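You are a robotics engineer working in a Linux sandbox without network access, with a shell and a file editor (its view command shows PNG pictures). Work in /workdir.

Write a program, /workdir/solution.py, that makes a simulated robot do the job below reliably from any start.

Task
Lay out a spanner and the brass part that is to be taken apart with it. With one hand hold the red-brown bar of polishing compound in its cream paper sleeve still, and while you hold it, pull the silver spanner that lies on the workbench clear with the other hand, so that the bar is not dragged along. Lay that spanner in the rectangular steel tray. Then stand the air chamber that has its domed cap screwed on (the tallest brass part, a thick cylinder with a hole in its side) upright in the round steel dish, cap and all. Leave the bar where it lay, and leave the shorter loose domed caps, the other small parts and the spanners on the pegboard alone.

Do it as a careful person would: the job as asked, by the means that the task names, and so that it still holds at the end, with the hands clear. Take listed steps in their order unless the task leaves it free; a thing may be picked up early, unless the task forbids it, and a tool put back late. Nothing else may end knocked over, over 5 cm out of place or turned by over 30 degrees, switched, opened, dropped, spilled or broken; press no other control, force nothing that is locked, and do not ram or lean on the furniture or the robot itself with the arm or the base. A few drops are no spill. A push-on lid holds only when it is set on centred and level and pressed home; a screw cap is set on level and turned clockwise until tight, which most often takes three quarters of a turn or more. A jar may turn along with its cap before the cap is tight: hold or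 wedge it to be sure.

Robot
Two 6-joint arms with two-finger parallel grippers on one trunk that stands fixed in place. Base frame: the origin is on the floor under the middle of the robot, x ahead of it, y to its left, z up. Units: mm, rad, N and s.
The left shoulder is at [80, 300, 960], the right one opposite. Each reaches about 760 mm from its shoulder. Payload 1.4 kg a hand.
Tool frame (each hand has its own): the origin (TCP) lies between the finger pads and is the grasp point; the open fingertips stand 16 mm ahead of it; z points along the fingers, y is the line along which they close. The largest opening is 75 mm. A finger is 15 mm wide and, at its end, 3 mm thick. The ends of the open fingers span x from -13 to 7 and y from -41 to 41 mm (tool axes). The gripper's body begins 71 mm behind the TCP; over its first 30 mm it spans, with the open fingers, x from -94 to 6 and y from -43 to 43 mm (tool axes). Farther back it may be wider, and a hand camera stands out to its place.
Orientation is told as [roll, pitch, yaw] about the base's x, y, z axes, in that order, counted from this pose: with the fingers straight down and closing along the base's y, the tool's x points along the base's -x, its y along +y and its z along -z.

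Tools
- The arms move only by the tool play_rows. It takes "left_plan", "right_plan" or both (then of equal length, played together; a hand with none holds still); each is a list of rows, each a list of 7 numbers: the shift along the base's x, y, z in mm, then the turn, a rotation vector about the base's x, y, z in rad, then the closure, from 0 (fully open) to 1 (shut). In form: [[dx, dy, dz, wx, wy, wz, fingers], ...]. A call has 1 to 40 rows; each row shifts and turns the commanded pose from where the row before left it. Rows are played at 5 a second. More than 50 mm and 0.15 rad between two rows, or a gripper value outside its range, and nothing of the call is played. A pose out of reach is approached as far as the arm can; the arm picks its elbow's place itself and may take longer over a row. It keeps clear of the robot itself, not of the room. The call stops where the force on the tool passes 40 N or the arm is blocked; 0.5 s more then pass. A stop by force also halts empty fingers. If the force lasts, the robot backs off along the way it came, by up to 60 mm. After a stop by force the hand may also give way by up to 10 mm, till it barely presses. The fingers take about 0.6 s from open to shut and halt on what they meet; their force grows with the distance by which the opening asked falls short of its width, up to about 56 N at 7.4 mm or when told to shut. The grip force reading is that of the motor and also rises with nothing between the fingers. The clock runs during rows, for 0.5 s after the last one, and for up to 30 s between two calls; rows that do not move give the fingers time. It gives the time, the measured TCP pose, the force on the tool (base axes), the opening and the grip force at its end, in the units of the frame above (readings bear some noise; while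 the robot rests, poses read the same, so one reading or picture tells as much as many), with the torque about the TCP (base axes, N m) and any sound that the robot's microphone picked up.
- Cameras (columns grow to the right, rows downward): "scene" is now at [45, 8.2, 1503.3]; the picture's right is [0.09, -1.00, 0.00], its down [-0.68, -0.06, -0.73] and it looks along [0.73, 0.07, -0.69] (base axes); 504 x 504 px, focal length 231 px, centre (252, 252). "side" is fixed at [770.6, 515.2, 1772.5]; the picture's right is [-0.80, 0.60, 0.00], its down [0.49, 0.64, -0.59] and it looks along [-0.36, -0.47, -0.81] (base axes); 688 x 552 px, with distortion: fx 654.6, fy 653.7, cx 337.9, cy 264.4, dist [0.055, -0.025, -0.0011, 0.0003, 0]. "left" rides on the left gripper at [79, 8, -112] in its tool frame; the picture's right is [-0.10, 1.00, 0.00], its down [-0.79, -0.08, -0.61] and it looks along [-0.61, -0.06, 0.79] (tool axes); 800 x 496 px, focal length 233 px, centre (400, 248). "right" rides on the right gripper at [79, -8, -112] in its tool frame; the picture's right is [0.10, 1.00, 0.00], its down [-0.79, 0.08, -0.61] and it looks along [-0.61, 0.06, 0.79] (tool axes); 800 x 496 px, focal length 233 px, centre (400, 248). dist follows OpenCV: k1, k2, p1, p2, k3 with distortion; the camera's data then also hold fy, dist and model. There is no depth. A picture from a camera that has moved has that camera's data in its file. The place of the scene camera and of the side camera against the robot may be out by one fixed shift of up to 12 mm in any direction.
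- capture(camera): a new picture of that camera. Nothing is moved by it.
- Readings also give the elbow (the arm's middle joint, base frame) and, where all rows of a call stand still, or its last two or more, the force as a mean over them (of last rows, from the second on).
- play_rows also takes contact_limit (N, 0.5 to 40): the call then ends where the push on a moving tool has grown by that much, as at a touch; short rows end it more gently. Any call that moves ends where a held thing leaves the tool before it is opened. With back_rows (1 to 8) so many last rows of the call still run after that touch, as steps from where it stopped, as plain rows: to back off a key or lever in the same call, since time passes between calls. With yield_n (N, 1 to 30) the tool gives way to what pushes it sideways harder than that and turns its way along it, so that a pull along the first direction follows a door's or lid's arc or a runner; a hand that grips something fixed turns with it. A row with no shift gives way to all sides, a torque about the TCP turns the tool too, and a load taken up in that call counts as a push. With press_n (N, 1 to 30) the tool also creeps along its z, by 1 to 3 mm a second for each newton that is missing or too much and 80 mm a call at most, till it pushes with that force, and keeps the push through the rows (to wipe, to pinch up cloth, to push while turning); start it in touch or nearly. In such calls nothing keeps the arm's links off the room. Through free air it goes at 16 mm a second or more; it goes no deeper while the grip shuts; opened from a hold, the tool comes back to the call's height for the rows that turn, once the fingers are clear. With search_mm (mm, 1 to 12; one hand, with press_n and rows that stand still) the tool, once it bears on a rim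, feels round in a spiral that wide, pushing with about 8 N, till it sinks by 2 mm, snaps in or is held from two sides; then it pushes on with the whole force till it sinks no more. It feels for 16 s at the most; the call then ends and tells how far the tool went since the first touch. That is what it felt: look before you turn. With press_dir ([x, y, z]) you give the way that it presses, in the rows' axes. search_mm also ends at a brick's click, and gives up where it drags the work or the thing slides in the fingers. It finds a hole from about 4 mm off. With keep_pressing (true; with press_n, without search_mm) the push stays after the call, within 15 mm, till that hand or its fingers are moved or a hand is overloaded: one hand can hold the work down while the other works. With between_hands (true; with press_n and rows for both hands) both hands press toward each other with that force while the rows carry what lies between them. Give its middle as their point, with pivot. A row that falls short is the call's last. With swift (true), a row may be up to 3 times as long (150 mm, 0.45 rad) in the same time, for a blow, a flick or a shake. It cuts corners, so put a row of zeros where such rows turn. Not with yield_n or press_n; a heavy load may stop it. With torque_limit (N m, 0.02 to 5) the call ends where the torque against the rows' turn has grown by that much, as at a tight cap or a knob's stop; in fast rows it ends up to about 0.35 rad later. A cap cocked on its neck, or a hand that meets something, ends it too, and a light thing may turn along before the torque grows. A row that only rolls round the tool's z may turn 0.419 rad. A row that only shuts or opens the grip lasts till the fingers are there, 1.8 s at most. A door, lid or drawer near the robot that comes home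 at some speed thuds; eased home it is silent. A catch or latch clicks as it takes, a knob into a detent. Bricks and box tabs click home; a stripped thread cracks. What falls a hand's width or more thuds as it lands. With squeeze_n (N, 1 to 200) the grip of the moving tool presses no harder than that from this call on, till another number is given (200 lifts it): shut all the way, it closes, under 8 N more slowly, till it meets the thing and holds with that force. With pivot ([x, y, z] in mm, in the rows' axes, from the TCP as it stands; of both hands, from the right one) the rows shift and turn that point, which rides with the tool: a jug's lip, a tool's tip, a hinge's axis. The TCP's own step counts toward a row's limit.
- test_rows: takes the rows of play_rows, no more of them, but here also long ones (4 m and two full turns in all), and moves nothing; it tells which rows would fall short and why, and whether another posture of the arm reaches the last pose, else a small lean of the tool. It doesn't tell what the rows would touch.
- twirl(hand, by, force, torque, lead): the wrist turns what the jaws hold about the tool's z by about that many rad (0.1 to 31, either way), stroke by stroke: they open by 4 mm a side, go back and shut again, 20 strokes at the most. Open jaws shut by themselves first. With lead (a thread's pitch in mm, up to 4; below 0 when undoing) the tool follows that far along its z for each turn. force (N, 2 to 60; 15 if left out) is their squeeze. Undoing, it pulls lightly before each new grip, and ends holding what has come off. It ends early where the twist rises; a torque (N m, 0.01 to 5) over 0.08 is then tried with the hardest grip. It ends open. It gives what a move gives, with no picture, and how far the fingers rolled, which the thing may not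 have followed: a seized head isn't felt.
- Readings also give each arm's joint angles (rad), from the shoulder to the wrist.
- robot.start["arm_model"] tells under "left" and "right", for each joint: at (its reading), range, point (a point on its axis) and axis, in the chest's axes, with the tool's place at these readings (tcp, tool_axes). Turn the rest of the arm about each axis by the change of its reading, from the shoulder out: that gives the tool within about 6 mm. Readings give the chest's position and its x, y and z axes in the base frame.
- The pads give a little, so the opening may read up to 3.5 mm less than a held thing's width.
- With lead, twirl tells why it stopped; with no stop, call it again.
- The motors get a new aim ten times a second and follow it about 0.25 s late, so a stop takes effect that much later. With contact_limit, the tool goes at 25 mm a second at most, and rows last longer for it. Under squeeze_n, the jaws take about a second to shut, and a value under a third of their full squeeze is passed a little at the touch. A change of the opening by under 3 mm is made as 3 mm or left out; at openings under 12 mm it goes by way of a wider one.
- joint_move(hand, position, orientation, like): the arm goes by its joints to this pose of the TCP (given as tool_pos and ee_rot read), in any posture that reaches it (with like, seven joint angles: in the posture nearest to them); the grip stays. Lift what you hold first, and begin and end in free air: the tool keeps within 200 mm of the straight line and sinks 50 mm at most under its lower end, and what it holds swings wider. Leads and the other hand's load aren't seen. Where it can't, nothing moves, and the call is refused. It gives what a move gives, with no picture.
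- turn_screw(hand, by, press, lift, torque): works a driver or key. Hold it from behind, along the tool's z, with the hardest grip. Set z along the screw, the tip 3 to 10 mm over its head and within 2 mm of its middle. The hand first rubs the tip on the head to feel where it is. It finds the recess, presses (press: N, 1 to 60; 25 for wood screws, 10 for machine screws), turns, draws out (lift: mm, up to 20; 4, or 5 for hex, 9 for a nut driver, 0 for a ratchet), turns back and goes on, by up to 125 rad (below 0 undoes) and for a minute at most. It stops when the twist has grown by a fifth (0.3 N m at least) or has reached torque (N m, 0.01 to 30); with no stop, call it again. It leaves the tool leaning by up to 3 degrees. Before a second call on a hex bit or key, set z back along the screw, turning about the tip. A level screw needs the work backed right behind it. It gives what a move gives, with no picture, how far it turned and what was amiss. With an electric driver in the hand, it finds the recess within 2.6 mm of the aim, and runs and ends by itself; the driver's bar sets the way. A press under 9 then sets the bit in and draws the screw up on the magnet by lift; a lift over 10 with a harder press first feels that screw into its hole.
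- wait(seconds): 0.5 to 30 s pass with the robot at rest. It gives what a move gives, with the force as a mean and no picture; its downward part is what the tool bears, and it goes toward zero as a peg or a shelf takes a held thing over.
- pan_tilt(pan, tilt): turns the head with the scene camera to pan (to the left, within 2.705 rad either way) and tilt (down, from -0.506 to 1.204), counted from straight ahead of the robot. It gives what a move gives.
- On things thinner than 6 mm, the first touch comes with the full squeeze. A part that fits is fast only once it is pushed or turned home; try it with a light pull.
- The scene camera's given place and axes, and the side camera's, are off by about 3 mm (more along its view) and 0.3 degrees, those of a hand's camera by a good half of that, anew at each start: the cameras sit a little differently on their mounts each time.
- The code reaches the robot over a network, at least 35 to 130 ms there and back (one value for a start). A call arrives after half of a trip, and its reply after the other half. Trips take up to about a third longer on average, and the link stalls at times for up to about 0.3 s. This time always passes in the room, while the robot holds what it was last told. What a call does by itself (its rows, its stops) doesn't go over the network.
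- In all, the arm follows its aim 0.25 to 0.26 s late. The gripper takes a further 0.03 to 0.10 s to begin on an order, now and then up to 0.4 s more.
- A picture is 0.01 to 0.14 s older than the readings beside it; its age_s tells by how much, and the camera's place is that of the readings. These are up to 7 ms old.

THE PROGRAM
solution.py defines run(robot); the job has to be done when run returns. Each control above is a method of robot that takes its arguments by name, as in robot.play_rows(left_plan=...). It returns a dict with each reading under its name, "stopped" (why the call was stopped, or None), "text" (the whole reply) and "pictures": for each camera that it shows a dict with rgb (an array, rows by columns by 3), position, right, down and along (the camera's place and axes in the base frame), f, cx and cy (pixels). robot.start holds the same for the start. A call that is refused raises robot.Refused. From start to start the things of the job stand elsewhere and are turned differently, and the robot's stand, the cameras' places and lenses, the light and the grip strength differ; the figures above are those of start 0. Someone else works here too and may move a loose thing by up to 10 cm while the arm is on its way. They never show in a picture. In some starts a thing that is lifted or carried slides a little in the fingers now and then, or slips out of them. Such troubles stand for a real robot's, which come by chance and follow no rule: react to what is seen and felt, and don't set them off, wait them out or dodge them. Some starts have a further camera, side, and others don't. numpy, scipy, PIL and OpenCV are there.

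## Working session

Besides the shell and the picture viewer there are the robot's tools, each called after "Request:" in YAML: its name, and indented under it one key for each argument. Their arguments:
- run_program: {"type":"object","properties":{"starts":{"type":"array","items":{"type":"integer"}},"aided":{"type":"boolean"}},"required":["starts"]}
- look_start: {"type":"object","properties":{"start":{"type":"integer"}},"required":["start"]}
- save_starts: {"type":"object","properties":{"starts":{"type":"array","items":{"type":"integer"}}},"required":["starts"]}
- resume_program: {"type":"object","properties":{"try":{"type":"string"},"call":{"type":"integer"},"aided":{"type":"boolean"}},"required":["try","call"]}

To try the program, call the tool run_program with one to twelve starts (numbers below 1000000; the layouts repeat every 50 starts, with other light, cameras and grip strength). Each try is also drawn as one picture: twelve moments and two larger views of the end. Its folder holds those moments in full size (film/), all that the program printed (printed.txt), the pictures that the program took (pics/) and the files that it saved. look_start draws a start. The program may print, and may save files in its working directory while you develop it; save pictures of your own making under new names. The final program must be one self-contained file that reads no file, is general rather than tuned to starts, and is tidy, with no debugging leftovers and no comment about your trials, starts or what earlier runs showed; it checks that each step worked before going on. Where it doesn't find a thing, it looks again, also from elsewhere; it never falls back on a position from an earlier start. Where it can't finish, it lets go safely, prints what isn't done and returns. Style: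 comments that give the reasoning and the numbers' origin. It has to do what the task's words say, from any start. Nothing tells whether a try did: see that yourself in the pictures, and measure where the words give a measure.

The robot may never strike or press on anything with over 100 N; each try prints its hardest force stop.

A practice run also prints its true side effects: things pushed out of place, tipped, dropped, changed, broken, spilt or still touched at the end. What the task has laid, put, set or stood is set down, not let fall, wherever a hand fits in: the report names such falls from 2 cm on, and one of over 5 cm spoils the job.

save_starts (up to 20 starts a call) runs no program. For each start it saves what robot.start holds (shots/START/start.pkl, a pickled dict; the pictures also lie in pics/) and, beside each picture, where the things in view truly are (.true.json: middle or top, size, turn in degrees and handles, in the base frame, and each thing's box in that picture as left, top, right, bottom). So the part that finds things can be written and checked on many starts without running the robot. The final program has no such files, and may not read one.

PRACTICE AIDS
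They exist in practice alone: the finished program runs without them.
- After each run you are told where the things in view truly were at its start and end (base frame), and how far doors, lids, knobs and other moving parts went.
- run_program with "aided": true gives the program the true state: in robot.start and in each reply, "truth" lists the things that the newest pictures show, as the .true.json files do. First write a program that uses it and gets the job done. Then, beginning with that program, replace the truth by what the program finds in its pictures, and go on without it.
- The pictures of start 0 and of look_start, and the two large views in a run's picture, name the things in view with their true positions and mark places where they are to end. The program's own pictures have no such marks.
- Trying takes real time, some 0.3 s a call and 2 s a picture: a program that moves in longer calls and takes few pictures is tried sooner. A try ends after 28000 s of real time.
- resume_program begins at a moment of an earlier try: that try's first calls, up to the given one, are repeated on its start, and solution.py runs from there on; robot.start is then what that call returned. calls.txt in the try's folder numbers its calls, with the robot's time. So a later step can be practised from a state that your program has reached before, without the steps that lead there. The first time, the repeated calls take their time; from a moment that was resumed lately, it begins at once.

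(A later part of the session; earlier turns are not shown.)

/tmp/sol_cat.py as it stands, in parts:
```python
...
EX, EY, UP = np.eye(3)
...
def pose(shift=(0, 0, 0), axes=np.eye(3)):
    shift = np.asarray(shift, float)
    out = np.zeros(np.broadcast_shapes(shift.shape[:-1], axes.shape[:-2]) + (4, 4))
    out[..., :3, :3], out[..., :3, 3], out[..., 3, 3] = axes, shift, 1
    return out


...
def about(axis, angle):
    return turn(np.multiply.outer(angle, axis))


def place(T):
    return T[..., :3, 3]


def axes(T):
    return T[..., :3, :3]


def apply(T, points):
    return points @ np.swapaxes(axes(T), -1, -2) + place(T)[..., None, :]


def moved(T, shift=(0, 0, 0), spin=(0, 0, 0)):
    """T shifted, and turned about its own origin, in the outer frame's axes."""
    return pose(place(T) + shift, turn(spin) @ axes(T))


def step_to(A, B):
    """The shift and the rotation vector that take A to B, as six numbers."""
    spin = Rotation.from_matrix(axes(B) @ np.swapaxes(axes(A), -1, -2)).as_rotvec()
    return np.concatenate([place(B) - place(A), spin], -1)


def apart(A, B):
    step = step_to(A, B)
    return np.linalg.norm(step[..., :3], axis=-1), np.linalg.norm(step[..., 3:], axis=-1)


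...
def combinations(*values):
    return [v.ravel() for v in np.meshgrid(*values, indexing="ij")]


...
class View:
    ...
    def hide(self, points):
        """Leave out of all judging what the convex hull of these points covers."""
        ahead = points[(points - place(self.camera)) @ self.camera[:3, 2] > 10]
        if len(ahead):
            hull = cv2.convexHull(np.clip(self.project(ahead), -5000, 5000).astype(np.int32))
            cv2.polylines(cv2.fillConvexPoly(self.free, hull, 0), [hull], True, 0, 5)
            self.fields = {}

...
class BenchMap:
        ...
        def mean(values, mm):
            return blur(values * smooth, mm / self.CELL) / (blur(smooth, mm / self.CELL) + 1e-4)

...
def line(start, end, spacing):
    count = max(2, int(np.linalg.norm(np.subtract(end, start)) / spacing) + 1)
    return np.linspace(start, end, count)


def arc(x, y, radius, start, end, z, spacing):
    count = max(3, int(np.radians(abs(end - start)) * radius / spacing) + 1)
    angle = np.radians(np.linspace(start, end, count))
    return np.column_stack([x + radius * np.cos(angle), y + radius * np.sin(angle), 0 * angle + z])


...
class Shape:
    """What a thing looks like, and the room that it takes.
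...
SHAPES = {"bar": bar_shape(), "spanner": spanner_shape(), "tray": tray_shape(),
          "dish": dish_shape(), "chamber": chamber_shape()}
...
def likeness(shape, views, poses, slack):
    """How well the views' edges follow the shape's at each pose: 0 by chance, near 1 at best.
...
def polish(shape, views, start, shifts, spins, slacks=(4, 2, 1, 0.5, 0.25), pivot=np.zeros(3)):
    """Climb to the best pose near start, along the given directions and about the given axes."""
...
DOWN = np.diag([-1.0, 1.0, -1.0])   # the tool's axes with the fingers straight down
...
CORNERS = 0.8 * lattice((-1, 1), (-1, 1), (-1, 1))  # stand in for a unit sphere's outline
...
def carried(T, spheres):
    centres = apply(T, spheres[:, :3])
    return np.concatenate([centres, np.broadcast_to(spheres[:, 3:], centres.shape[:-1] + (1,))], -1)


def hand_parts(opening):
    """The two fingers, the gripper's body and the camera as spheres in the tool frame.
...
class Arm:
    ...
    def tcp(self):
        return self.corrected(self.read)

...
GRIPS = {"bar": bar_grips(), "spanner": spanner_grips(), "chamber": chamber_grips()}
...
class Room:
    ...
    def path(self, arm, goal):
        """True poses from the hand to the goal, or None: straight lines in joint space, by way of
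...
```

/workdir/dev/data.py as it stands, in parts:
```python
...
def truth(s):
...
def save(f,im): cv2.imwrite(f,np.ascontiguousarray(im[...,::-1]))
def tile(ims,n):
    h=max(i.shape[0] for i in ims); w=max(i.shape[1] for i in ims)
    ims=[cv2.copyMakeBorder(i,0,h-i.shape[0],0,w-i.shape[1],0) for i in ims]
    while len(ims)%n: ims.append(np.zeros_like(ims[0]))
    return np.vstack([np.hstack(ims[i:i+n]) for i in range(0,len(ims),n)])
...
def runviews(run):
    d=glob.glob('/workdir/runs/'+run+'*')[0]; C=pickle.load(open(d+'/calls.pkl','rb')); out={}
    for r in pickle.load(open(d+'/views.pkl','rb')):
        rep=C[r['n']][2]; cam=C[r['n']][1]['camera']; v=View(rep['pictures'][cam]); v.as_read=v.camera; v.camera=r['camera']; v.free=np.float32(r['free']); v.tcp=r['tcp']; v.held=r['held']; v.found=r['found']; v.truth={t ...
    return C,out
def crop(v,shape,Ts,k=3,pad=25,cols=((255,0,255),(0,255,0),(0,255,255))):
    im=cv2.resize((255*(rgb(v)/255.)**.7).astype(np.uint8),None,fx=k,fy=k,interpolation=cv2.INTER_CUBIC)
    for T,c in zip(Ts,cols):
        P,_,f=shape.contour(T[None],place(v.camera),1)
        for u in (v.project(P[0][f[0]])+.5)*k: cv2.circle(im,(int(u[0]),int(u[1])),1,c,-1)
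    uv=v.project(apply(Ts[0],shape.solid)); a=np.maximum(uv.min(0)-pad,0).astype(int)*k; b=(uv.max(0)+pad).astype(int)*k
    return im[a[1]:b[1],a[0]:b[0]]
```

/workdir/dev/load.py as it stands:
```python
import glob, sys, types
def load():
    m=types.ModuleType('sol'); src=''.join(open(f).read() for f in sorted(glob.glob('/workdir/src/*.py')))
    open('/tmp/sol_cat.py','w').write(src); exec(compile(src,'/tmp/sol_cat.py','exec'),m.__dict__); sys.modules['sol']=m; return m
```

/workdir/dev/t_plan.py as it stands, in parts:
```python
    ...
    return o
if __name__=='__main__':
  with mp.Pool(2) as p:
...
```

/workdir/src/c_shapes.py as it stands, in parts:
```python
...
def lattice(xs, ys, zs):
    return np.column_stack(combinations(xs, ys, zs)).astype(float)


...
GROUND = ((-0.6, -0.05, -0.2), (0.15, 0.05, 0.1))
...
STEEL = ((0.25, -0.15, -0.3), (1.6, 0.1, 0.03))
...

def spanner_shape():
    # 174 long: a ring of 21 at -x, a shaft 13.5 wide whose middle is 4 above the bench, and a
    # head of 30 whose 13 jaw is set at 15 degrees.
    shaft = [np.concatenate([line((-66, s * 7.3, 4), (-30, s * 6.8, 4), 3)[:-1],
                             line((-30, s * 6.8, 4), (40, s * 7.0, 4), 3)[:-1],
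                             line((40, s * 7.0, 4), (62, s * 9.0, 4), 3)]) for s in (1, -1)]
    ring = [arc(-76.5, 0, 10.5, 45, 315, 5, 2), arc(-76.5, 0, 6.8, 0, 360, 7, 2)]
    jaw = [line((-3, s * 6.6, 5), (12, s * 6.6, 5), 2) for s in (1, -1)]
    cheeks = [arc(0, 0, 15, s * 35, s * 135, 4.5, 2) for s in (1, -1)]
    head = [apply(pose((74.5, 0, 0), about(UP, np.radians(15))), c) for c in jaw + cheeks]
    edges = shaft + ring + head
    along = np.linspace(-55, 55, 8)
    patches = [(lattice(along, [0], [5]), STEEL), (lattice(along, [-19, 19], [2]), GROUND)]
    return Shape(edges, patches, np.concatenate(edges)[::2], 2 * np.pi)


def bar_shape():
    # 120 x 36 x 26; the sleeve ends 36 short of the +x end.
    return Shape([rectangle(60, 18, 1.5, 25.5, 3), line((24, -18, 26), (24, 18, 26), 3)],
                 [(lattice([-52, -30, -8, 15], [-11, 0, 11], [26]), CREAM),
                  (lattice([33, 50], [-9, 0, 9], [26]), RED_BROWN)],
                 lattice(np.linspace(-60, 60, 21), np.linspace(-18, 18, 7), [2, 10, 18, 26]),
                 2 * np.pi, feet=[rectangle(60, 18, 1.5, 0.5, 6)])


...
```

View /tmp/o.png

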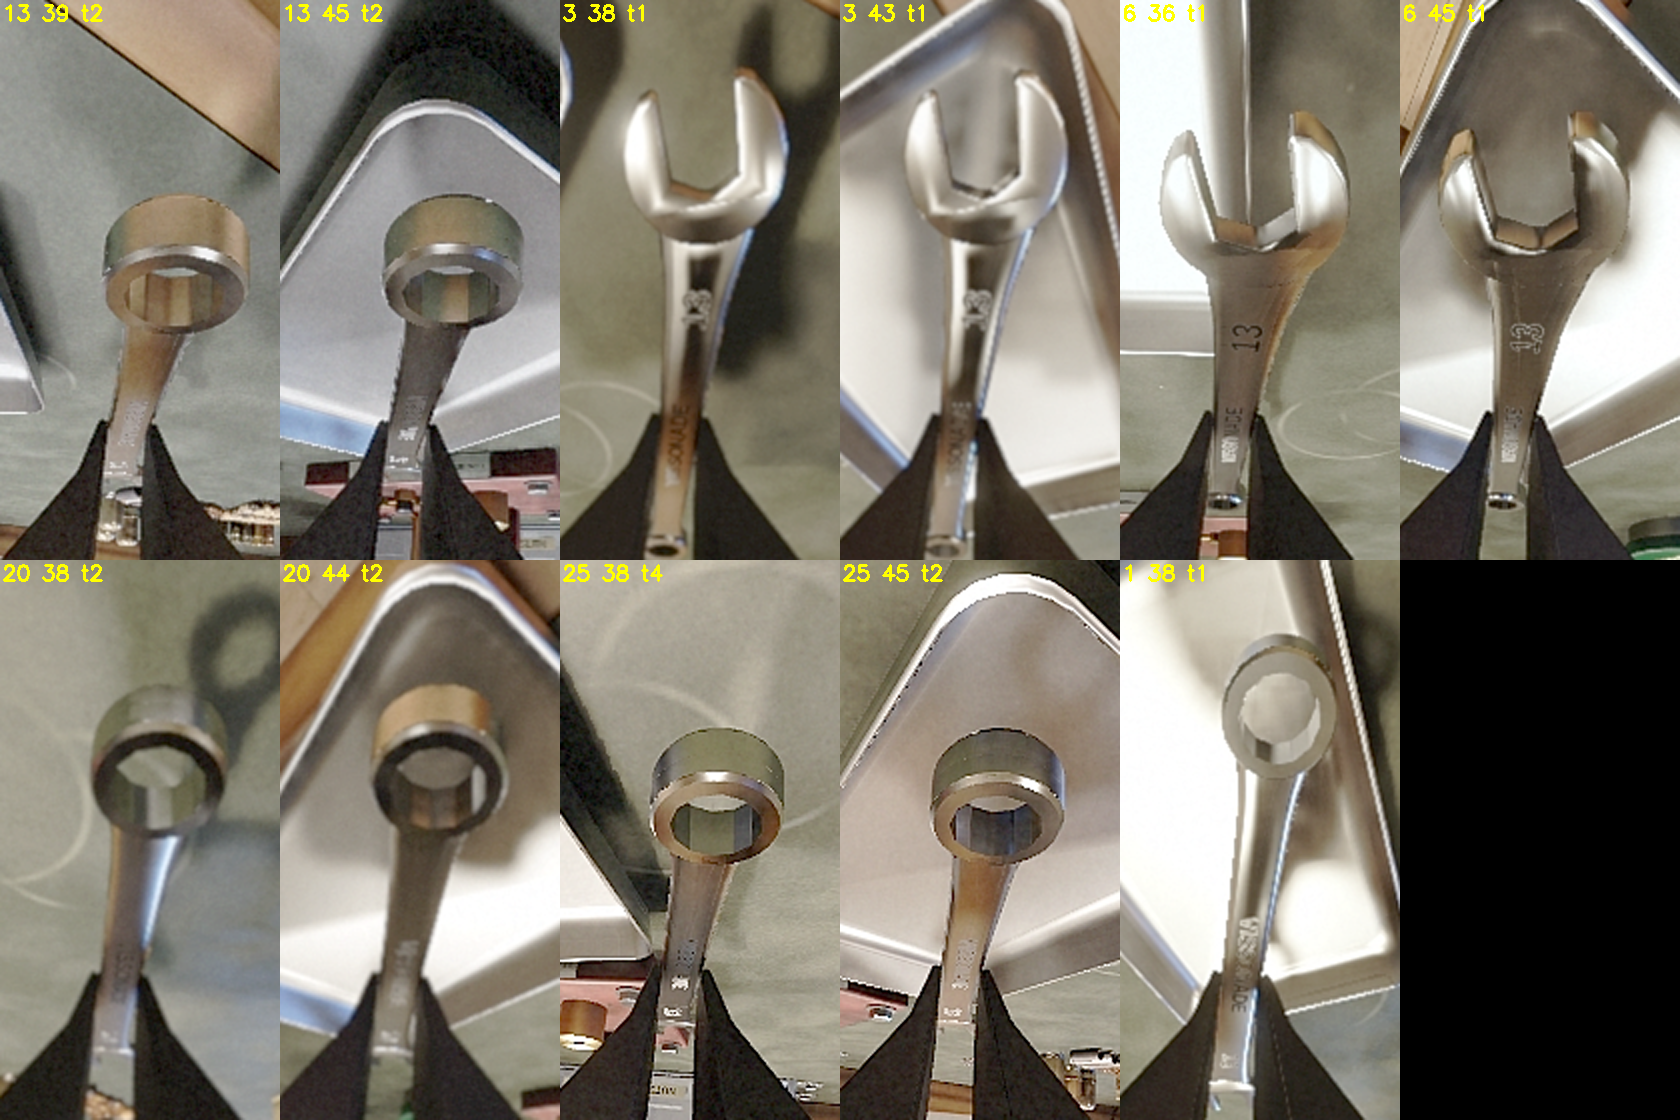

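```bash
cd /workdir && export OMP_NUM_THREADS=1 OPENBLAS_NUM_THREADS=1 && cat > dev/fit_sp.py <<'E'
import sys; sys.path.insert(0,'dev')
from data import *
P0=dict(xr=-76.5,R=10.5,zc=8,Rt=9.6,zt=9,rh=7,w0=7.3,w1=6.4,w2=6.2,w3=6.4,w4=7.3,w5=9,zs=3.8,xh=74.5,Rh=15,ang=15,jw=6.6,zh=6.5,zf=1.5,xt=-3,xv=-7,tip=12,a0=33,a1=135)
def mk(p):
    g=lambda k:p[k]
    xs=(-66,-45,-10,25,48,61); ws=[p['w%d'%i] for i in range(6)]
    x=np.arange(-66,61.1,2.5); shaft=[np.column_stack([x,s*np.interp(x,xs,ws),0*x+p['zs']]) for s in (1,-1)]
    ring=[arc(p['xr'],0,p['R'],0,360,p['zc'],2),arc(p['xr'],0,p['rh'],0,360,p['zt'],2)]
    H=pose((p['xh'],0,0),about(UP,np.radians(p['ang'])))
    jaw=[np.concatenate([line((p['xv'],0,p['zh']),(p['xt'],s*p['jw'],p['zh']),2)[:-1],line((p['xt'],s*p['jw'],p['zh']),(p['tip'],s*p['jw'],p['zh']),2)]) for s in (1,-1)]
    cheeks=[arc(0,0,p['Rh'],s*p['a0'],s*p['a1'],p['zh']-1,2) for s in (1,-1)]
    feet=[arc(p['xr'],0,p['R'],45,315,0.3,2),arc(p['xr'],0,p['rh'],360,0,0.3,2)]+[apply(H,c) for c in (arc(0,0,p['Rh'],p['a0'],p['a1'],p['zf'],2),arc(0,0,p['Rh'],-p['a1'],-p['a0'],p['zf'],2))]
    edges=shaft+ring+[apply(H,c) for c in jaw+cheeks]
    S=SHAPES['spanner']
    return Shape(edges,S.patches,np.concatenate(edges)[::2],2*np.pi,feet)
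def load_items():
    items=[]
    for run in ('008_start13','008_start3','008_start6','008_start20','008_start25','007_start1','008_start10'):
        C,V=runviews(run); ns=sorted(V); k=0; last=None
        for n in ns[4:]:
            v=V[n]
            if v.held and v.held[0]=='spanner':
                k+=1
                if k==1: seat0=np.linalg.inv(v.tcp)@v.held[1]
                if k<=3:
                    v.free[:]=1; v.fields={}
                    for part in hand_parts(12.5)[:3]:
                        sp=carried(v.tcp,part); v.hide((sp[:,None,:3]+sp[:,None,3:]*CORNERS).reshape(-1,3))
                    items.append([run,n,v,v.tcp@seat0,True])
            elif not k and v.found and n<=ns[5]: items.append([run,n,v,v.found[0],False])
    return items
def repose(S,it,sl=(2,1,.5,.25)):
    v,T,held=it[2:5]
    if held:
        al,cl=T[:3,0],v.tcp[:3,1]; nn=np.cross(al,cl)
        for _ in range(2):
            T,s=polish(S,[v],T,(al,nn),(cl,),sl); T,s=polish(S,[v],T,(cl,),(nn,al),sl[-2:])
    else: T,s=polish(S,[v],T,(EX,EY),(UP,),sl)
    it[3]=T; return s
if __name__=='__main__':
    items=load_items(); p=dict(P0)
    for it in items: print(it[0],it[1],it[4],'old %.2f'%likeness(SHAPES['spanner'],[it[2]],it[3][None],.25)[0],'new %.2f'%repose(mk(p),it))
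    def tot(p):
        S=mk(p); return np.mean([likeness(S,[it[2]],it[3][None],.25)[0] for it in items])
    for rnd in range(5):
        best=tot(p)
        for k in p:
            if k in ('xr','a0','a1','tip'): continue
            for d in (.6,-.6,.25,-.25):
                for _ in range(4):
                    q=dict(p); q[k]+=d*(3 if k=='ang' else 1); s=tot(q)
                    if s>best: p,best=q,s
                    else: break
        S=mk(p); sc=[repose(S,it,(1,.5,.25)) for it in items]
        print(rnd,'%.3f'%np.mean(sc),{k:round(float(x),2) for k,x in p.items()},flush=True)
    print(np.round(sc,2))
    save('/tmp/o.png',tile([cv2.resize(c,None,fx=420/c.shape[0],fy=420/c.shape[0],interpolation=cv2.INTER_AREA)[:,:240] for c in [crop(it[2],S,[it[3]],k=3,pad=12) for it in items[:24]]],8))
E
time python dev/fit_sp.py
```

```text
008_start13 25 False old 0.32 new 0.36
008_start13 29 False old 0.30 new 0.35
008_start13 39 True old 0.39 new 0.37
008_start13 41 True old 0.41 new 0.53
008_start13 45 True old 0.41 new 0.56
008_start3 26 False old 0.52 new 0.53
008_start3 29 False old 0.50 new 0.50
008_start3 38 True old 0.49 new 0.49
008_start3 40 True old 0.48 new 0.50
008_start3 43 True old 0.41 new 0.46
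008_start6 24 False old 0.47 new 0.49
008_start6 27 False old 0.46 new 0.50
008_start6 36 True old 0.56 new 0.56
008_start6 38 True old 0.51 new 0.56
008_start6 45 True old 0.43 new 0.51
008_start20 26 False old 0.51 new 0.53
008_start20 29 False old 0.49 new 0.53
008_start20 38 True old 0.37 new 0.47
008_start20 40 True old 0.37 new 0.60
008_start20 44 True old 0.38 new 0.55
008_start25 25 False old 0.47 new 0.42
008_start25 29 False old 0.49 new 0.42
008_start25 38 True old 0.28 new 0.30
008_start25 40 True old 0.19 new 0.26
008_start25 45 True old 0.22 new 0.24
007_start1 28 False old 0.62 new 0.64
007_start1 31 False old 0.54 new 0.59
007_start1 38 True old 0.51 new 0.50
007_start1 43 True old 0.42 new 0.48
008_start10 25 False old 0.44 new 0.50
008_start10 29 False old 0.54 new 0.51
0 0.509 {'xr': -76.5, 'R': 10.5, 'zc': 8.0, 'Rt': 9.6, 'zt': 9.0, 'rh': 7.25, 'w0': 6.35, 'w1': 6.05, 'w2': 6.2, 'w3': 6.4, 'w4': 7.05, 'w5': 9.0, 'zs': 3.8, 'xh': 74.5, 'Rh': 15.0, 'ang': 15.0, 'jw': 6.6, 'zh': 6.5, 'zf': 0.8, 'xt': -2.5, 'xv': -5.3, 'tip': 12.0, 'a0': 33.0, 'a1': 135.0}
1 0.514 {'xr': -76.5, 'R': 10.5, 'zc': 8.0, 'Rt': 9.6, 'zt': 9.0, 'rh': 7.25, 'w0': 6.35, 'w1': 5.8, 'w2': 6.2, 'w3': 6.4, 'w4': 7.05, 'w5': 9.0, 'zs': 3.8, 'xh': 74.5, 'Rh': 15.0, 'ang': 15.0, 'jw': 6.6, 'zh': 6.5, 'zf': 0.55, 'xt': -2.25, 'xv': -5.3, 'tip': 12.0, 'a0': 33.0, 'a1': 135.0}
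2 0.517 {'xr': -76.5, 'R': 10.5, 'zc': 8.0, 'Rt': 9.6, 'zt': 9.0, 'rh': 7.25, 'w0': 6.35, 'w1': 5.8, 'w2': 6.2, 'w3': 6.4, 'w4': 7.05, 'w5': 9.0, 'zs': 3.8, 'xh': 74.5, 'Rh': 15.0, 'ang': 15.0, 'jw': 6.6, 'zh': 6.5, 'zf': 0.3, 'xt': -1.9, 'xv': -5.3, 'tip': 12.0, 'a0': 33.0, 'a1': 135.0}
3 0.520 {'xr': -76.5, 'R': 10.5, 'zc': 8.0, 'Rt': 9.6, 'zt': 9.0, 'rh': 7.25, 'w0': 6.35, 'w1': 5.8, 'w2': 6.2, 'w3': 6.4, 'w4': 7.05, 'w5': 9.0, 'zs': 3.8, 'xh': 74.5, 'Rh': 15.0, 'ang': 15.0, 'jw': 6.6, 'zh': 6.5, 'zf': 0.05, 'xt': -1.9, 'xv': -5.3, 'tip': 12.0, 'a0': 33.0, 'a1': 135.0}
4 0.521 {'xr': -76.5, 'R': 10.5, 'zc': 8.0, 'Rt': 9.6, 'zt': 9.0, 'rh': 7.25, 'w0': 6.35, 'w1': 5.8, 'w2': 6.2, 'w3': 6.4, 'w4': 7.05, 'w5': 9.0, 'zs': 3.8, 'xh': 74.5, 'Rh': 15.0, 'ang': 15.0, 'jw': 6.6, 'zh': 6.5, 'zf': 0.05, 'xt': -1.9, 'xv': -5.3, 'tip': 12.0, 'a0': 33.0, 'a1': 135.0}
[0.39 0.37 0.42 0.56 0.61 0.56 0.54 0.51 0.52 0.48 0.51 0.54 0.59 0.6  0.55 0.55 0.55 0.48 0.65 0.61 0.45 0.43 0.29 0.49 0.5  0.69 0.64 0.5  0.53 0.51 0.51]
real	0m13.256s
user	0m9.230s
sys	0m0.961s
```

View /tmp/o.png

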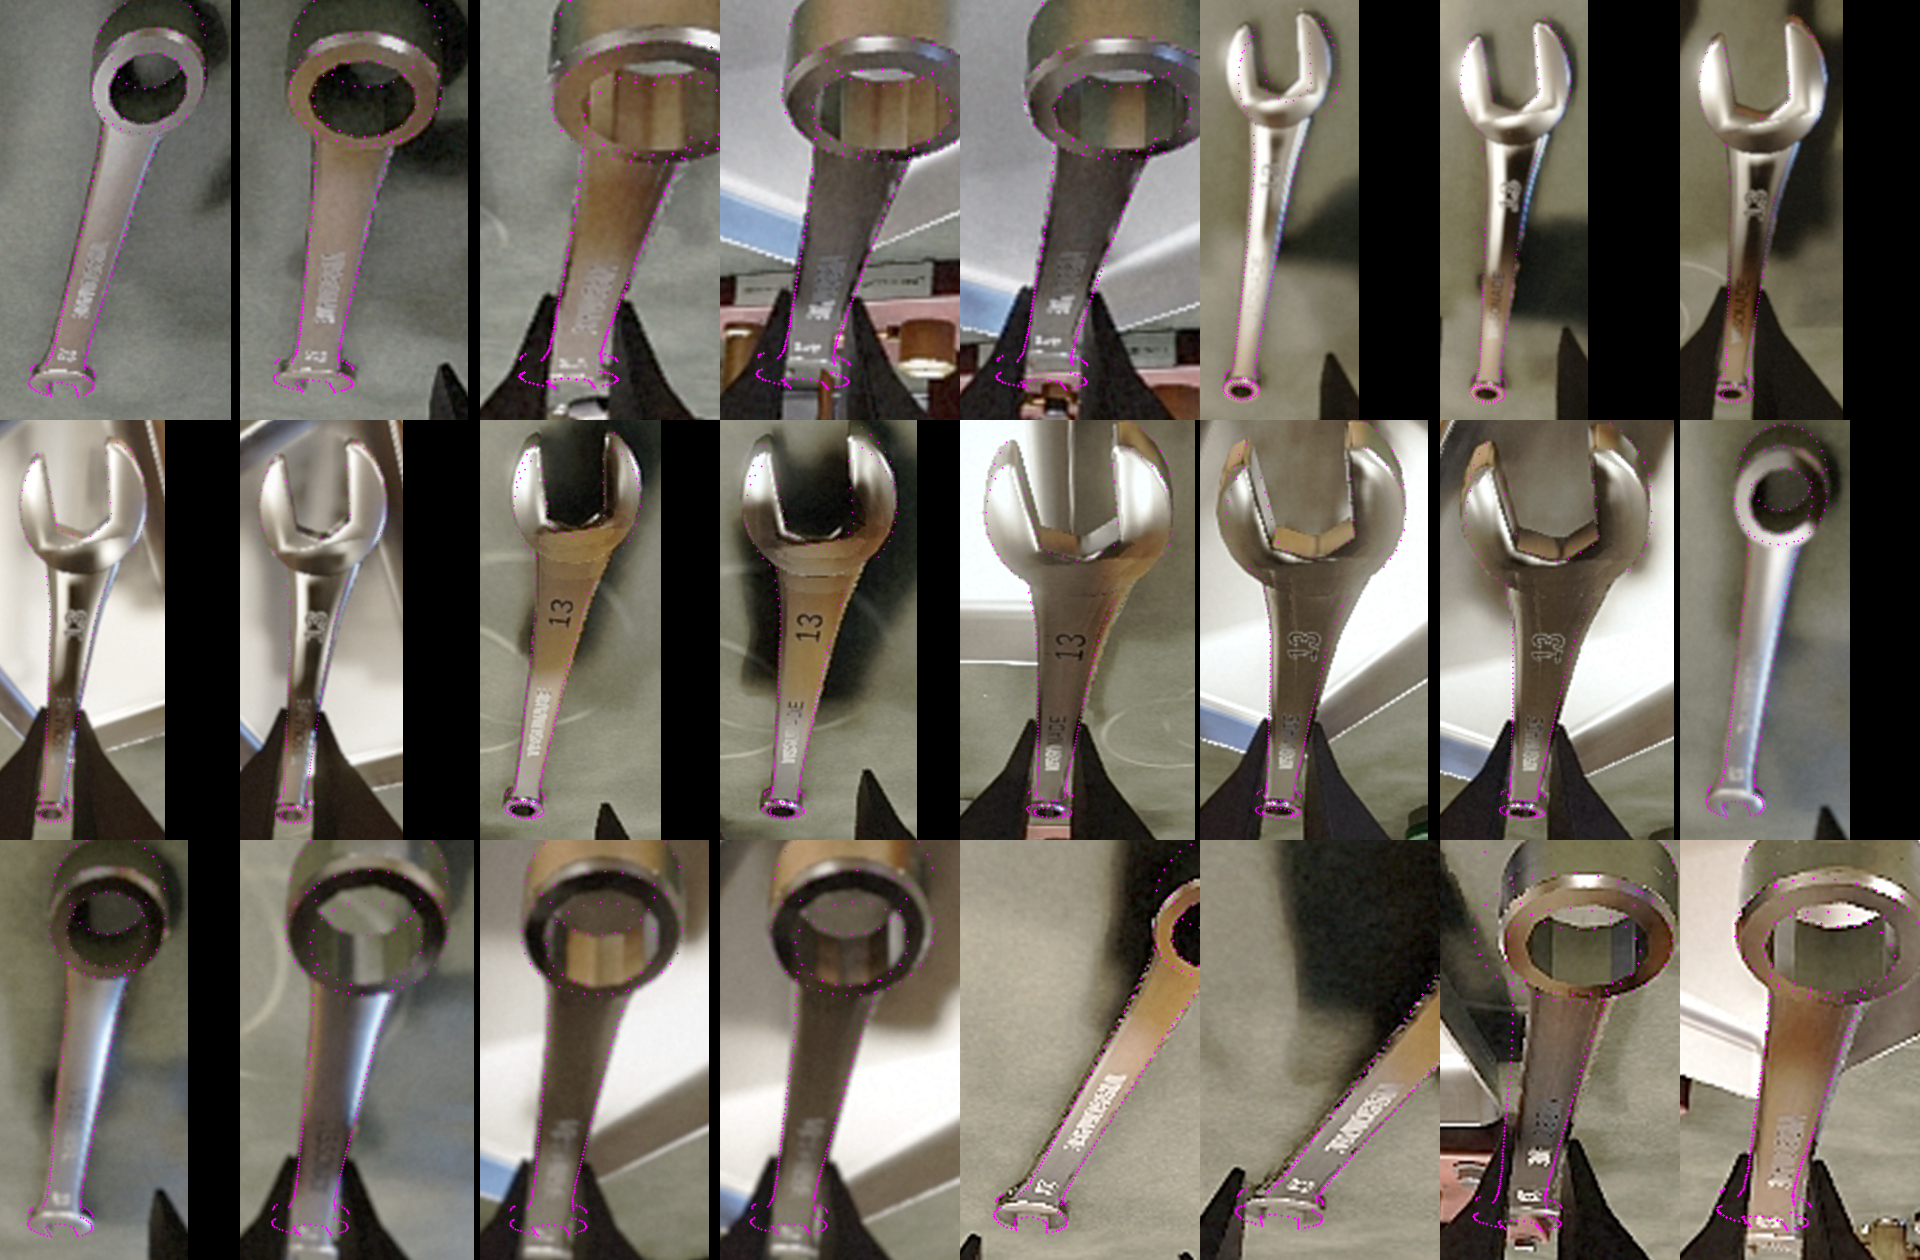

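```bash
cd /workdir && export OMP_NUM_THREADS=1 OPENBLAS_NUM_THREADS=1 && python - <<'E'
import re
s=open('src/c_shapes.py').read()
a=s.index('def spanner_shape():'); b=s.index('def bar_shape():')
s=s[:a]+'''def spanner_shape():
    # 174 long: a ring of 21 x 9 at -x, a shaft 12.5 wide whose middle is 3.8 above the bench,
    # and a head of 30 x 6.5 whose 13 jaw is set at 15 degrees.
    x = np.arange(-66, 62, 2.5)
    half_width = np.interp(x, (-66, -45, 25, 48, 61), (6.4, 5.9, 6.4, 7.1, 9))
    shaft = [np.column_stack([x, s * half_width, 0 * x + 3.8]) for s in (1, -1)]
    ring = [arc(-76.5, 0, 10.5, 0, 360, 8, 2), arc(-76.5, 0, 7.2, 0, 360, 9, 2)]
    ring_feet = [arc(-76.5, 0, 10.5, 45, 315, 0.3, 2), arc(-76.5, 0, 7.2, 360, 0, 0.3, 2)]
    head = pose((74.5, 0, 0), about(UP, np.radians(15)))
    jaws = [apply(head, line(start, (-1.9, s * 6.6, 6.5), 2))
            for s in (1, -1) for start in ((-5.3, 0, 6.5), (12, s * 6.6, 6.5))]
    cheeks, cheek_feet = [[apply(head, arc(0, 0, 15, *span, z, 2))
                           for span in ((33, 135), (-135, -33))] for z in (5.5, 0.3)]
    edges = shaft + ring + jaws + cheeks
    along = np.linspace(-55, 55, 8)
    patches = [(lattice(along, [0], [5]), STEEL), (lattice(along, [-19, 19], [2]), GROUND)]
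    return Shape(edges, patches, np.concatenate(edges + ring_feet)[::2], 2 * np.pi,
                 ring_feet + cheek_feet)


'''+s[b:]
open('src/c_shapes.py','w').write(s)
E
cat > dev/t_seat.py <<'E'
import sys; sys.path.insert(0,'dev')
from data import *
import sol
def rd(rep,h): return pose(rep[h+'_tool_pos'],Rotation.from_euler('xyz',rep[h+'_ee_rot']).as_matrix()@DOWN)
def items(name,runs=('008_start13','008_start3','008_start6','008_start20','008_start25','007_start1')):
    for run in runs:
        C,V=runviews(run); ns=sorted(V); seat0=None
        for i,n in enumerate(ns):
            v=V[n]
            if v.held and v.held[0]==name:
                if seat0 is None:
                    p=V[ns[i-1]]; h=p.cam; r0=rd([c for c in C[:p.n] if c[0]=='play_rows'][-1][2],h)
                    k=next(k for k in range(p.n,n) if C[k][0]=='play_rows' and C[k][1][h+'_plan'][0][6]==1)
                    r1=rd(C[k][2],h); st=step_to(r0,p.tcp); tcp=moved(r1,st[:3],st[3:])
                    raw=np.linalg.inv(p.found[-1])@tcp
                    G=GRIPS[name]; d,a=apart(G.held,raw[None]); g=np.argmin(d+60*a+ (0 if name=='spanner' else 0))
                    seat0=np.linalg.inv(G.held[g]); print(run,'raw-nominal',step_to(G.held[g],raw)[:3],np.degrees(step_to(G.held[g],raw)[3:]))
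                v.free[:]=1; v.fields={}
                for part in hand_parts(GRIPS[name].width)[:3]:
                    sp=carried(v.tcp,part); v.hide((sp[:,None,:3]+sp[:,None,3:]*CORNERS).reshape(-1,3))
                yield run,n,v,seat0
def seats(seat0,name,slide,swing,aside,sink):
    along=seat0[:3,0 if name=='spanner' else 2]; pv=np.array([-3,0,12.]) if name=='spanner' else np.array([-4,0,0.])
    nn=np.cross(along,EY)
    return pose(pv,about(EY,swing))@pose(np.outer(slide,along)+np.outer(aside,EY)+np.outer(sink,nn)-pv)@seat0
def measure(name,v,seat0,sinks,ps=0.002,pw=0.1,pk=0.01):
    S=SHAPES[name]; c=np.zeros(4)
    for slack,rs in ((1.5,(np.arange(-30,31,2),np.arange(-20,21)*.03,(-2,0,2),[0])),(0.8,(np.arange(-3,3.1,1),np.arange(-3,4)*.015,(-1,0,1),sinks)),(.3,(np.arange(-3,3.1,1)/2,np.arange(-3,4)*.006,(-.5,0,.5),np.array(sinks)/2))):
        q=np.array(combinations(*rs))+c[:,None]; T=seats(seat0,name,*q)
        sc=likeness(S,[v],v.tcp@T,slack); i=np.argmax(sc-ps*abs(q[0])-pw*abs(q[1])-pk*abs(q[3])); c=q[:,i]
    return T[i],c,sc[i]
if __name__=='__main__':
  for run,n,v,seat0 in items('spanner'):
    t=v.truth.get('13 mm spanner'); tr=v.truth.get('steel parts tray')
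    if not (v.found and t and tr): continue
    off=np.array(tr['centre'])-place(v.found[-1]); off[2]=0
    o='%s %d'%(run,n)
    for lab,(T,c,s) in (('nom',(seat0,np.zeros(4),likeness(SHAPES['spanner'],[v],(v.tcp@seat0)[None],.3)[0])),('3dof',measure('spanner',v,seat0,[0])),('4dof',measure('spanner',v,seat0,[-2,-1,0,1,2]))):
        W=v.tcp@T; e=(apply(W,np.array([[0,0,4.]]))[0]+off-t['centre'])@axes(W)
        o+=' | %s %.2f e%s tilt%.0f/%d'%(lab,s,np.round(e,0),np.degrees(W[2,0]),t['tilt'])+(' c%s'%np.round(c*[1,57,1,1],1) if lab!='nom' else '')
    print(o)
E
python dev/t_seat.py; sed -n '/take right spanner/,$p' runs/008_start10/log.txt | cut -c1-200 | head -30
```

```text
008_start13 raw-nominal [ 1.64 -0.54 -2.74] [ 0.15 -0.26 -0.01]
008_start13 41 | nom 0.09 e[ 4. -4. -0.] tilt1/1 | 3dof 0.51 e[ 2. -1. -0.] tilt-0/1 c[-2.   0.7  3.   0. ] | 4dof 0.55 e[ 0. -1.  2.] tilt1/1 c[-3.5 -0.5  2.5  2.5]
008_start13 45 | nom 0.10 e[ 4. -4.  0.] tilt-1/2 | 3dof 0.47 e[ 0. -0.  0.] tilt-2/2 c[-3.5  1.   3.5  0. ] | 4dof 0.56 e[-0. -1.  3.] tilt-1/2 c[-4.  -0.7  3.   3. ]
008_start13 55 | nom 0.07 e[ 5. -4.  0.] tilt-4/7 | 3dof 0.45 e[ 0. -0.  0.] tilt-7/7 c[-4.   3.6  3.5  0. ] | 4dof 0.45 e[ 0. -0.  0.] tilt-7/7 c[-4.   3.6  3.5  0. ]
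008_start3 raw-nominal [-0.74  1.05 -0.51] [-0.13  0.5   0.04]
008_start3 40 | nom 0.36 e[-3. -1.  3.] tilt1/1 | 3dof 0.50 e[-1.  0.  3.] tilt1/1 c[ 2.  0. -1.  0.] | 4dof 0.50 e[-1.  0.  3.] tilt1/1 c[ 2.  0. -1.  0.]
008_start3 43 | nom 0.28 e[-4.  0.  1.] tilt-0/1 | 3dof 0.48 e[-2.  2.  1.] tilt-0/1 c[ 2.5  0.3 -1.5  0. ] | 4dof 0.48 e[-2.  2.  1.] tilt0/1 c[ 2.5  0.5 -1.5  0. ]
008_start3 51 | nom 0.35 e[-5. -0. -4.] tilt-2/1 | 3dof 0.51 e[-2.  1. -4.] tilt-2/1 c[ 3.5 -0.3 -1.5  0. ] | 4dof 0.51 e[-2.  1. -4.] tilt-2/1 c[ 3.5 -0.3 -1.5  0. ]
008_start6 raw-nominal [-2.67  0.8  -0.31] [ 0.15  0.58 -0.22]
008_start6 38 | nom 0.21 e[-6. -2.  1.] tilt2/2 | 3dof 0.57 e[-2.  1.  1.] tilt2/2 c[ 4.  -0.5 -3.   0. ] | 4dof 0.58 e[-3.  1.  0.] tilt2/2 c[ 3.5 -0.9 -3.   0.5]
008_start6 45 | nom 0.31 e[-6. -2.  0.] tilt1/1 | 3dof 0.52 e[-5.  0.  0.] tilt1/1 c[ 1.  0. -2.  0.] | 4dof 0.52 e[-5.  0.  0.] tilt1/1 c[ 1.  0. -2.  0.]
008_start6 54 | nom 0.31 e[-6. -2. -0.] tilt0/1 | 3dof 0.48 e[-3.  0. -0.] tilt-1/1 c[ 3.  -1.2 -2.   0. ] | 4dof 0.50 e[-2.  1.  1.] tilt0/1 c[ 4.5 -0.2 -2.5 -1. ]
008_start20 raw-nominal [ 3.03 -1.31 -1.01] [-0.15 -0.65 -0.14]
008_start20 40 | nom 0.34 e[5. 0. 1.] tilt1/1 | 3dof 0.56 e[0. 1. 1.] tilt1/1 c[-4.5 -0.2  0.5  0. ] | 4dof 0.57 e[-0.  1. -2.] tilt-1/1 c[-5.   2.2  0.5 -2.5]
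008_start20 44 | nom 0.35 e[ 4. -1. -0.] tilt-1/2 | 3dof 0.55 e[-1. -1. -0.] tilt-2/2 c[-5.   1.   0.5  0. ] | 4dof 0.55 e[-1. -1. -0.] tilt-2/2 c[-5.   1.   0.5  0. ]
008_start20 53 | nom 0.24 e[ 7. -1. -1.] tilt1/1 | 3dof 0.36 e[ 2. -1. -1.] tilt-1/1 c[-5.   1.7  0.   0. ] | 4dof 0.39 e[ 1. -1. -2.] tilt-2/1 c[-5.5  3.1  0.  -1.5]
008_start25 raw-nominal [ 5.12  0.08 -0.78] [ 0.72 -1.1  14.67]
008_start25 40 | nom 0.18 e[ 0. -1.  4.] tilt2/2 | 3dof 0.41 e[-0. -0.  4.] tilt6/2 c[-1.5 -3.6  0.5  0. ] | 4dof 0.42 e[-1. -0.  3.] tilt5/2 c[-1.5 -2.7  0.5 -1. ]
008_start25 45 | nom 0.18 e[ 2. -1.  5.] tilt1/2 | 3dof 0.45 e[ 1. -1.  4.] tilt5/2 c[-1.5 -3.4  0.5  0. ] | 4dof 0.48 e[ 1. -1.  1.] tilt2/2 c[-1.5 -1.   0.5 -3. ]
008_start25 53 | nom 0.12 e[ 2. -2.  4.] tilt-2/1 | 3dof 0.28 e[ 1. -1.  4.] tilt3/1 c[-1.5 -4.4  0.5  0. ] | 4dof 0.31 e[-1. -2.  1.] tilt-0/1 c[-3.  -1.7  0.  -2.5]
007_start1 raw-nominal [-0.26  2.08  7.38] [ 0.39  0.38 -0.27]
007_start1 38 | nom 0.27 e[4. 1. 2.] tilt1/1 | 3dof 0.47 e[0. 2. 2.] tilt1/1 c[-3.5 -0.7  0.5  0. ] | 4dof 0.50 e[1. 2. 0.] tilt1/1 c[-3.   0.   0.5 -2. ]
007_start1 43 | nom 0.29 e[ 4. -1.  2.] tilt13/12 | 3dof 0.44 e[ 1. -1.  2.] tilt14/12 c[-3.  -1.2  0.   0. ] | 4dof 0.49 e[ 1. -1. -1.] tilt12/12 c[-3.   1.2  0.  -3. ]
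  50s take right spanner 2087
   #23 r n6 d[0. 0. 0.] {'squeeze_n': 200}-> [ 432.3 -304.3 1103.2] F[-4.   0.8 -2.8] op48.0 g0  
  52s travel right [577.4 -39.9 946.2]
   #24 r n11 d[ 152.5  257.1 -165. ] -> [585.5 -48.8 941.5] F[-7.9 -4.6 -1.5] op48.0 g0  
  view #25 right match 0.75 shift [-5.3 10.5  8. ] spin [ 3.4 -2.5 -2.7]
  look spanner [596.    1.8 880. ] -92.0 edge 0.44 col 0.89 true [599.  -7. 884.] -94
   #26 r n2 d[-2.1 -3.  -1.6] -> [582.5 -48.2 927.9] F[5.1 1.4 0.3] op48.0 g0  
   #27 r n4 d[  7.3   6.7 -17.6] -> [591.4 -44.  926.5] F[0.  0.1 2.1] op48.0 g0  
   #28 r n3 d[ -1.5   2.7 -16.6] -> [591.  -41.7 907.5] F[-4.2 -0.6  0.6] op48.0 g0  
  descended to +21.7 (until 24), off line 1.3
  view #29 right match 0.66 shift [-5.  10.3  7.6] spin [ 3.3 -2.7 -2.9]
  look spanner [598.7   1.9 880. ] -94.1 edge 0.54 col 0.79 true [599.  -7. 884.] -94
   #30 r n2 d[0.6 1.4 0.7] -> [590.2 -41.5 905.4] F[-6.7 -3.4 -0.8] op48.0 g0  
   #31 r n2 d[1.6 1.8 1. ] -> [590.5 -39.1 905.7] F[-6.  -2.2 -1.2] op48.0 g0  
   #32 r n3 d[ 3.9  3.4 -8.5] -> [593.7 -35.4 900.1] F[-5.9 -2.8  0. ] op48.0 g0  
   #33 r n2 d[ 1.5  0.9 -6.1] -> [594.9 -34.6 892. ] F[-12.5  -5.3  -1.6] op48.0 g0  
   #34 r n2 d[ 1.7  2.4 -4.2] -> [598.2 -31.8 889.9] F[-4.4 -1.8  1.2] op48.0 g0  
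   #35 r n2 d[-0.8  0.9 -5.3] -> [598.7 -30.1 885.5] F[-5.6 -3.2  1.1] op48.0 g0  
   #36 r n2 d[-0.3  0.8 -5.2] -> [599.2 -29.6 885.6] F[3.1 0.7 1. ] op48.0 g0  
   #37 r n2 d[-0.8  0.3 -5.5] -> [599.6 -29.4 885.1] F[ 0.7 -1.   3.6] op48.0 g0  
  descended to -4.7 (until -12), off line 2.7
   #38 r n6 d[0. 0. 0.] {'squeeze_n': 40}-> [605.3 -25.3 889.9] F[-6.1 -2.8  1.7] op0.0 g39  
Traceback (most recent call last):
  File "solution.py", line 1298, in run
    try: _run(_JOB[0])
         ~~~~^^^^^^^^^
  File "solution.py", line 1215, in run
    job.take(arm, "spanner", grip)
    ~~~~~~~~^^^^^^^^^^^^^^^^^^^^^^
  File "solution.py", line 1256, in g
```

```bash
cd /workdir && sed -n 34,41p runs/008_start10/calls.txt | cut -c1-200; cat > solution.py <<'E'
import numpy as np
def run(robot):
    def show(tag, r):
        c = robot.capture(camera='right')
        t = [t for t in c['truth'] if t['name'] == '13 mm spanner']
        print(tag, r['right_tool_pos'], r['right_opening'], r['right_grasp_force'], r['right_force'], t and (t[0]['centre'], t[0]['yaw'], t[0]['tilt']))
    c0 = 1 - 48 / 75
    show('start', robot.start)
    r = robot.play_rows(right_plan=[[0, 0, 0, 0, 0, 0, 1]] * 15, squeeze_n=4)
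    show('soft', r)
    r = robot.play_rows(right_plan=[[0, 0, 0, 0, 0, 0, 1]] * 6, squeeze_n=10)
    show('mid', r)
    r = robot.play_rows(right_plan=[[0, 0, 0, 0, 0, 0, 1]] * 6, squeeze_n=40)
    show('hard', r)
E
```

```text
34 54.8 s play_rows
35 55.8 s play_rows
36 57.0 s play_rows
37 58.0 s play_rows
38 60.8 s play_rows
```

Request:
resume_program:
  try: "008_start10"
  call: 37
  aided: true

```text
start 10: the program ran to its end; ended at 68 s after 7 calls; force stops 0; side effects: compound bar is still touched; picture: runs/009_start10/film.png
truly, at the start (base frame, mm): bar of polishing compound middle [407.0, 21.0, 893.0], turned 44.0 degrees; 13 mm spanner middle [599.0, -7.0, 884.0], turned -94.0 degrees; parts tray top [540.0, -236.0, 884.0], turned 36.0 degrees; air chamber middle [550.0, 190.0, 901.0], turned -90.0 degrees; dish top [436.0, 231.0, 894.0], turned -177.0 degrees; steel parts dish middle [436.0, 231.0, 901.0], turned -177.0 degrees; steel parts tray middle [540.0, -236.0, 891.0], turned 36.0 degrees; domed cap middle [550.0, 190.0, 942.0], turned -90.0 degrees; threaded pipe nipple middle [638.0, 248.0, 886.0], turned -77.0 degrees; threaded pipe nipple middle [643.0, 236.0, 886.0], turned -77.0 degrees; threaded pipe nipple middle [649.0, 224.0, 886.0], turned -77.0 degrees; threaded pipe nipple middle [652.0, 210.0, 886.0], turned -81.0 degrees; threaded pipe nipple middle [653.0, 197.0, 886.0], turned -81.0 degrees; threaded pipe nipple middle [659.0, 185.0, 886.0], turned -79.0 degrees; threaded pipe nipple middle [660.0, 172.0, 886.0], turned -80.0 degrees; tin of wax middle [630.0, -470.0, 891.0], turned -90.0 degrees
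truly, at the end (base frame, mm): bar of polishing compound middle [406.0, 22.0, 894.0], turned 45.0 degrees; 13 mm spanner middle [609.0, -4.0, 884.0], turned -105.0 degrees; parts tray top [540.0, -236.0, 884.0], turned 36.0 degrees; air chamber middle [550.0, 190.0, 901.0], turned -90.0 degrees; dish top [436.0, 231.0, 894.0], turned -177.0 degrees; short burner tube middle [702.0, 10.0, 886.0], turned 82.0 degrees; burner tube middle [706.0, 24.0, 886.0], turned 74.0 degrees; burner tube middle [712.0, 39.0, 886.0], turned -95.0 degrees; burner tube middle [712.0, 52.0, 886.0], turned -94.0 degrees; burner tube middle [713.0, 64.0, 886.0], turned -94.0 degrees; knurled ring nut middle [708.0, 79.0, 884.0], turned -90.0 degrees; short domed cap middle [754.0, 21.0, 900.0], turned -90.0 degrees; knurled ring nut middle [709.0, 94.0, 884.0], turned -90.0 degrees; knurled ring nut middle [726.0, 77.0, 884.0], turned -90.0 degrees; knurled ring nut middle [725.0, 93.0, 884.0], turned -90.0 degrees; knurled ring nut middle [709.0, 110.0, 884.0], turned -90.0 degrees
truly, parts that move: vent button slides from 0 (shut) to 4 (open) mm: -0 at the start, -0 to -0 on the way, -0 at the end; parts scale tare button slides from 0 (shut) to 2 (open) mm: -0 at the start, -0 to -0 on the way, -0 at the end; sealing pad slides from 0 (shut) to 13 (open) mm: -0 at the start, -0 to -0 on the way, -0 at the end; hand pump slides from 0 (shut) to 40 (open) mm: -0 at the start, -0 to -0 on the way, -0 at the end; clamp ram slides from 0 (shut) to 32 (open) mm: 0 at the start, 0 to 0 on the way, 0 at the end; clamp lever turns from 0 (shut) to 90 (open) degrees: 0 at the start, 0 to 0 on the way, 0 at the end
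start [599.5, -29.4, 885.0] 48.0 0.0 [1.1, -0.6, 2.9] ([599.0, -7.0, 884.0], -94.0, 1)
soft [602.5, -26.3, 887.1] 16.1 2.6 [-0.8, -0.5, 3.1] ([605.0, -5.0, 884.0], -101.0, 1)
mid [608.3, -23.6, 891.7] 0.4 0.2 [0.9, -0.1, 0.0] ([609.0, -4.0, 884.0], -105.0, 1)
hard [608.3, -23.6, 891.7] 0.4 0.1 [-0.7, -0.1, -0.7] ([609.0, -4.0, 884.0], -105.0, 1)
```

```bash
cd /workdir && cat > solution.py <<'E'
import numpy as np
def run(robot):
    def show(tag, r):
        c = robot.capture(camera='right')
        t = [t for t in c['truth'] if t['name'] == '13 mm spanner']
        print(tag, r['right_tool_pos'], r['right_ee_rot'], r['right_opening'], r['right_grasp_force'], r['right_force'], t and (t[0]['centre'], t[0]['yaw'], t[0]['tilt']))
    c0 = 1 - 48 / 75
    show('start', robot.start)
    r = robot.play_rows(right_plan=[[-2, -1, -8, 0, 0, 0, c0]] * 3)
    show('pressed', r)
    for o in (30, 22, 16, 10, 0):
        r = robot.play_rows(right_plan=[[0, 0, 0, 0, 0, 0, 1 - o / 75]] * 4, squeeze_n=25)
        show(o, r)
    r = robot.play_rows(right_plan=[[0, 0, 10, 0, 0, 0, 1]] * 7, squeeze_n=40)
    show('up', r)
E
```

```text
(no output)
```

Request:
resume_program:
  try: "008_start10"
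  call: 37
  aided: true

```text
start 10: the program ran to its end; ended at 70 s after 15 calls; force stops 0; side effects: compound bar is still touched; spanner is still touched; picture: runs/010_start10/film.png
truly, at the start (base frame, mm): bar of polishing compound middle [407.0, 21.0, 893.0], turned 44.0 degrees; 13 mm spanner middle [599.0, -7.0, 884.0], turned -94.0 degrees; parts tray top [540.0, -236.0, 884.0], turned 36.0 degrees; air chamber middle [550.0, 190.0, 901.0], turned -90.0 degrees; dish top [436.0, 231.0, 894.0], turned -177.0 degrees; steel parts dish middle [436.0, 231.0, 901.0], turned -177.0 degrees; steel parts tray middle [540.0, -236.0, 891.0], turned 36.0 degrees; domed cap middle [550.0, 190.0, 942.0], turned -90.0 degrees; threaded pipe nipple middle [638.0, 248.0, 886.0], turned -77.0 degrees; threaded pipe nipple middle [643.0, 236.0, 886.0], turned -77.0 degrees; threaded pipe nipple middle [649.0, 224.0, 886.0], turned -77.0 degrees; threaded pipe nipple middle [652.0, 210.0, 886.0], turned -81.0 degrees; threaded pipe nipple middle [653.0, 197.0, 886.0], turned -81.0 degrees; threaded pipe nipple middle [659.0, 185.0, 886.0], turned -79.0 degrees; threaded pipe nipple middle [660.0, 172.0, 886.0], turned -80.0 degrees; tin of wax middle [630.0, -470.0, 891.0], turned -90.0 degrees
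truly, at the end (base frame, mm): bar of polishing compound middle [406.0, 22.0, 894.0], turned 45.0 degrees; 13 mm spanner middle [610.0, -4.0, 936.0], turned -117.0 degrees; parts tray top [540.0, -236.0, 884.0], turned 36.0 degrees; air chamber middle [550.0, 190.0, 901.0], turned -90.0 degrees; dish top [436.0, 231.0, 894.0], turned -177.0 degrees; short burner tube middle [702.0, 10.0, 886.0], turned 82.0 degrees; burner tube middle [706.0, 24.0, 886.0], turned 74.0 degrees; burner tube middle [712.0, 39.0, 886.0], turned -95.0 degrees; burner tube middle [712.0, 52.0, 886.0], turned -94.0 degrees; burner tube middle [713.0, 64.0, 886.0], turned -94.0 degrees; knurled ring nut middle [708.0, 79.0, 884.0], turned -90.0 degrees; short domed cap middle [754.0, 21.0, 900.0], turned -90.0 degrees; knurled ring nut middle [709.0, 94.0, 884.0], turned -90.0 degrees; knurled ring nut middle [726.0, 77.0, 884.0], turned -90.0 degrees; knurled ring nut middle [725.0, 93.0, 884.0], turned -90.0 degrees; knurled ring nut middle [709.0, 110.0, 884.0], turned -90.0 degrees
start [599.5, -29.4, 885.0] [-0.046, -0.775, 1.057] 48.0 0.0 [1.1, -0.6, 2.9] ([599.0, -7.0, 884.0], -94.0, 1)
pressed [600.8, -28.3, 882.7] [-0.056, -0.831, 1.077] 48.2 0.3 [4.9, -1.1, 9.0] ([599.0, -7.0, 884.0], -94.0, 1)
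30 [599.6, -26.9, 882.5] [-0.045, -0.831, 1.072] 30.4 1.0 [-5.5, -3.6, 7.1] ([599.0, -7.0, 884.0], -94.0, 1)
22 [599.6, -26.7, 882.5] [-0.045, -0.831, 1.074] 22.0 1.6 [-5.0, -3.0, 6.5] ([599.0, -7.0, 884.0], -94.0, 1)
16 [607.6, -22.3, 885.8] [-0.101, -0.862, 1.121] 14.7 0.9 [1.6, -0.6, 0.0] ([611.0, -3.0, 884.0], -110.0, 1)
10 [608.0, -22.4, 887.0] [-0.104, -0.862, 1.122] 12.8 24.2 [6.4, 2.2, 1.1] ([613.0, -3.0, 884.0], -117.0, 1)
0 [607.9, -22.2, 886.7] [-0.105, -0.86, 1.122] 12.8 23.7 [4.7, 1.0, 0.1] ([613.0, -3.0, 884.0], -117.0, 1)
up [602.9, -26.3, 941.5] [-0.066, -0.827, 1.087] 12.5 50.1 [-3.3, -1.7, -3.0] ([610.0, -4.0, 936.0], -117.0, 1)
```

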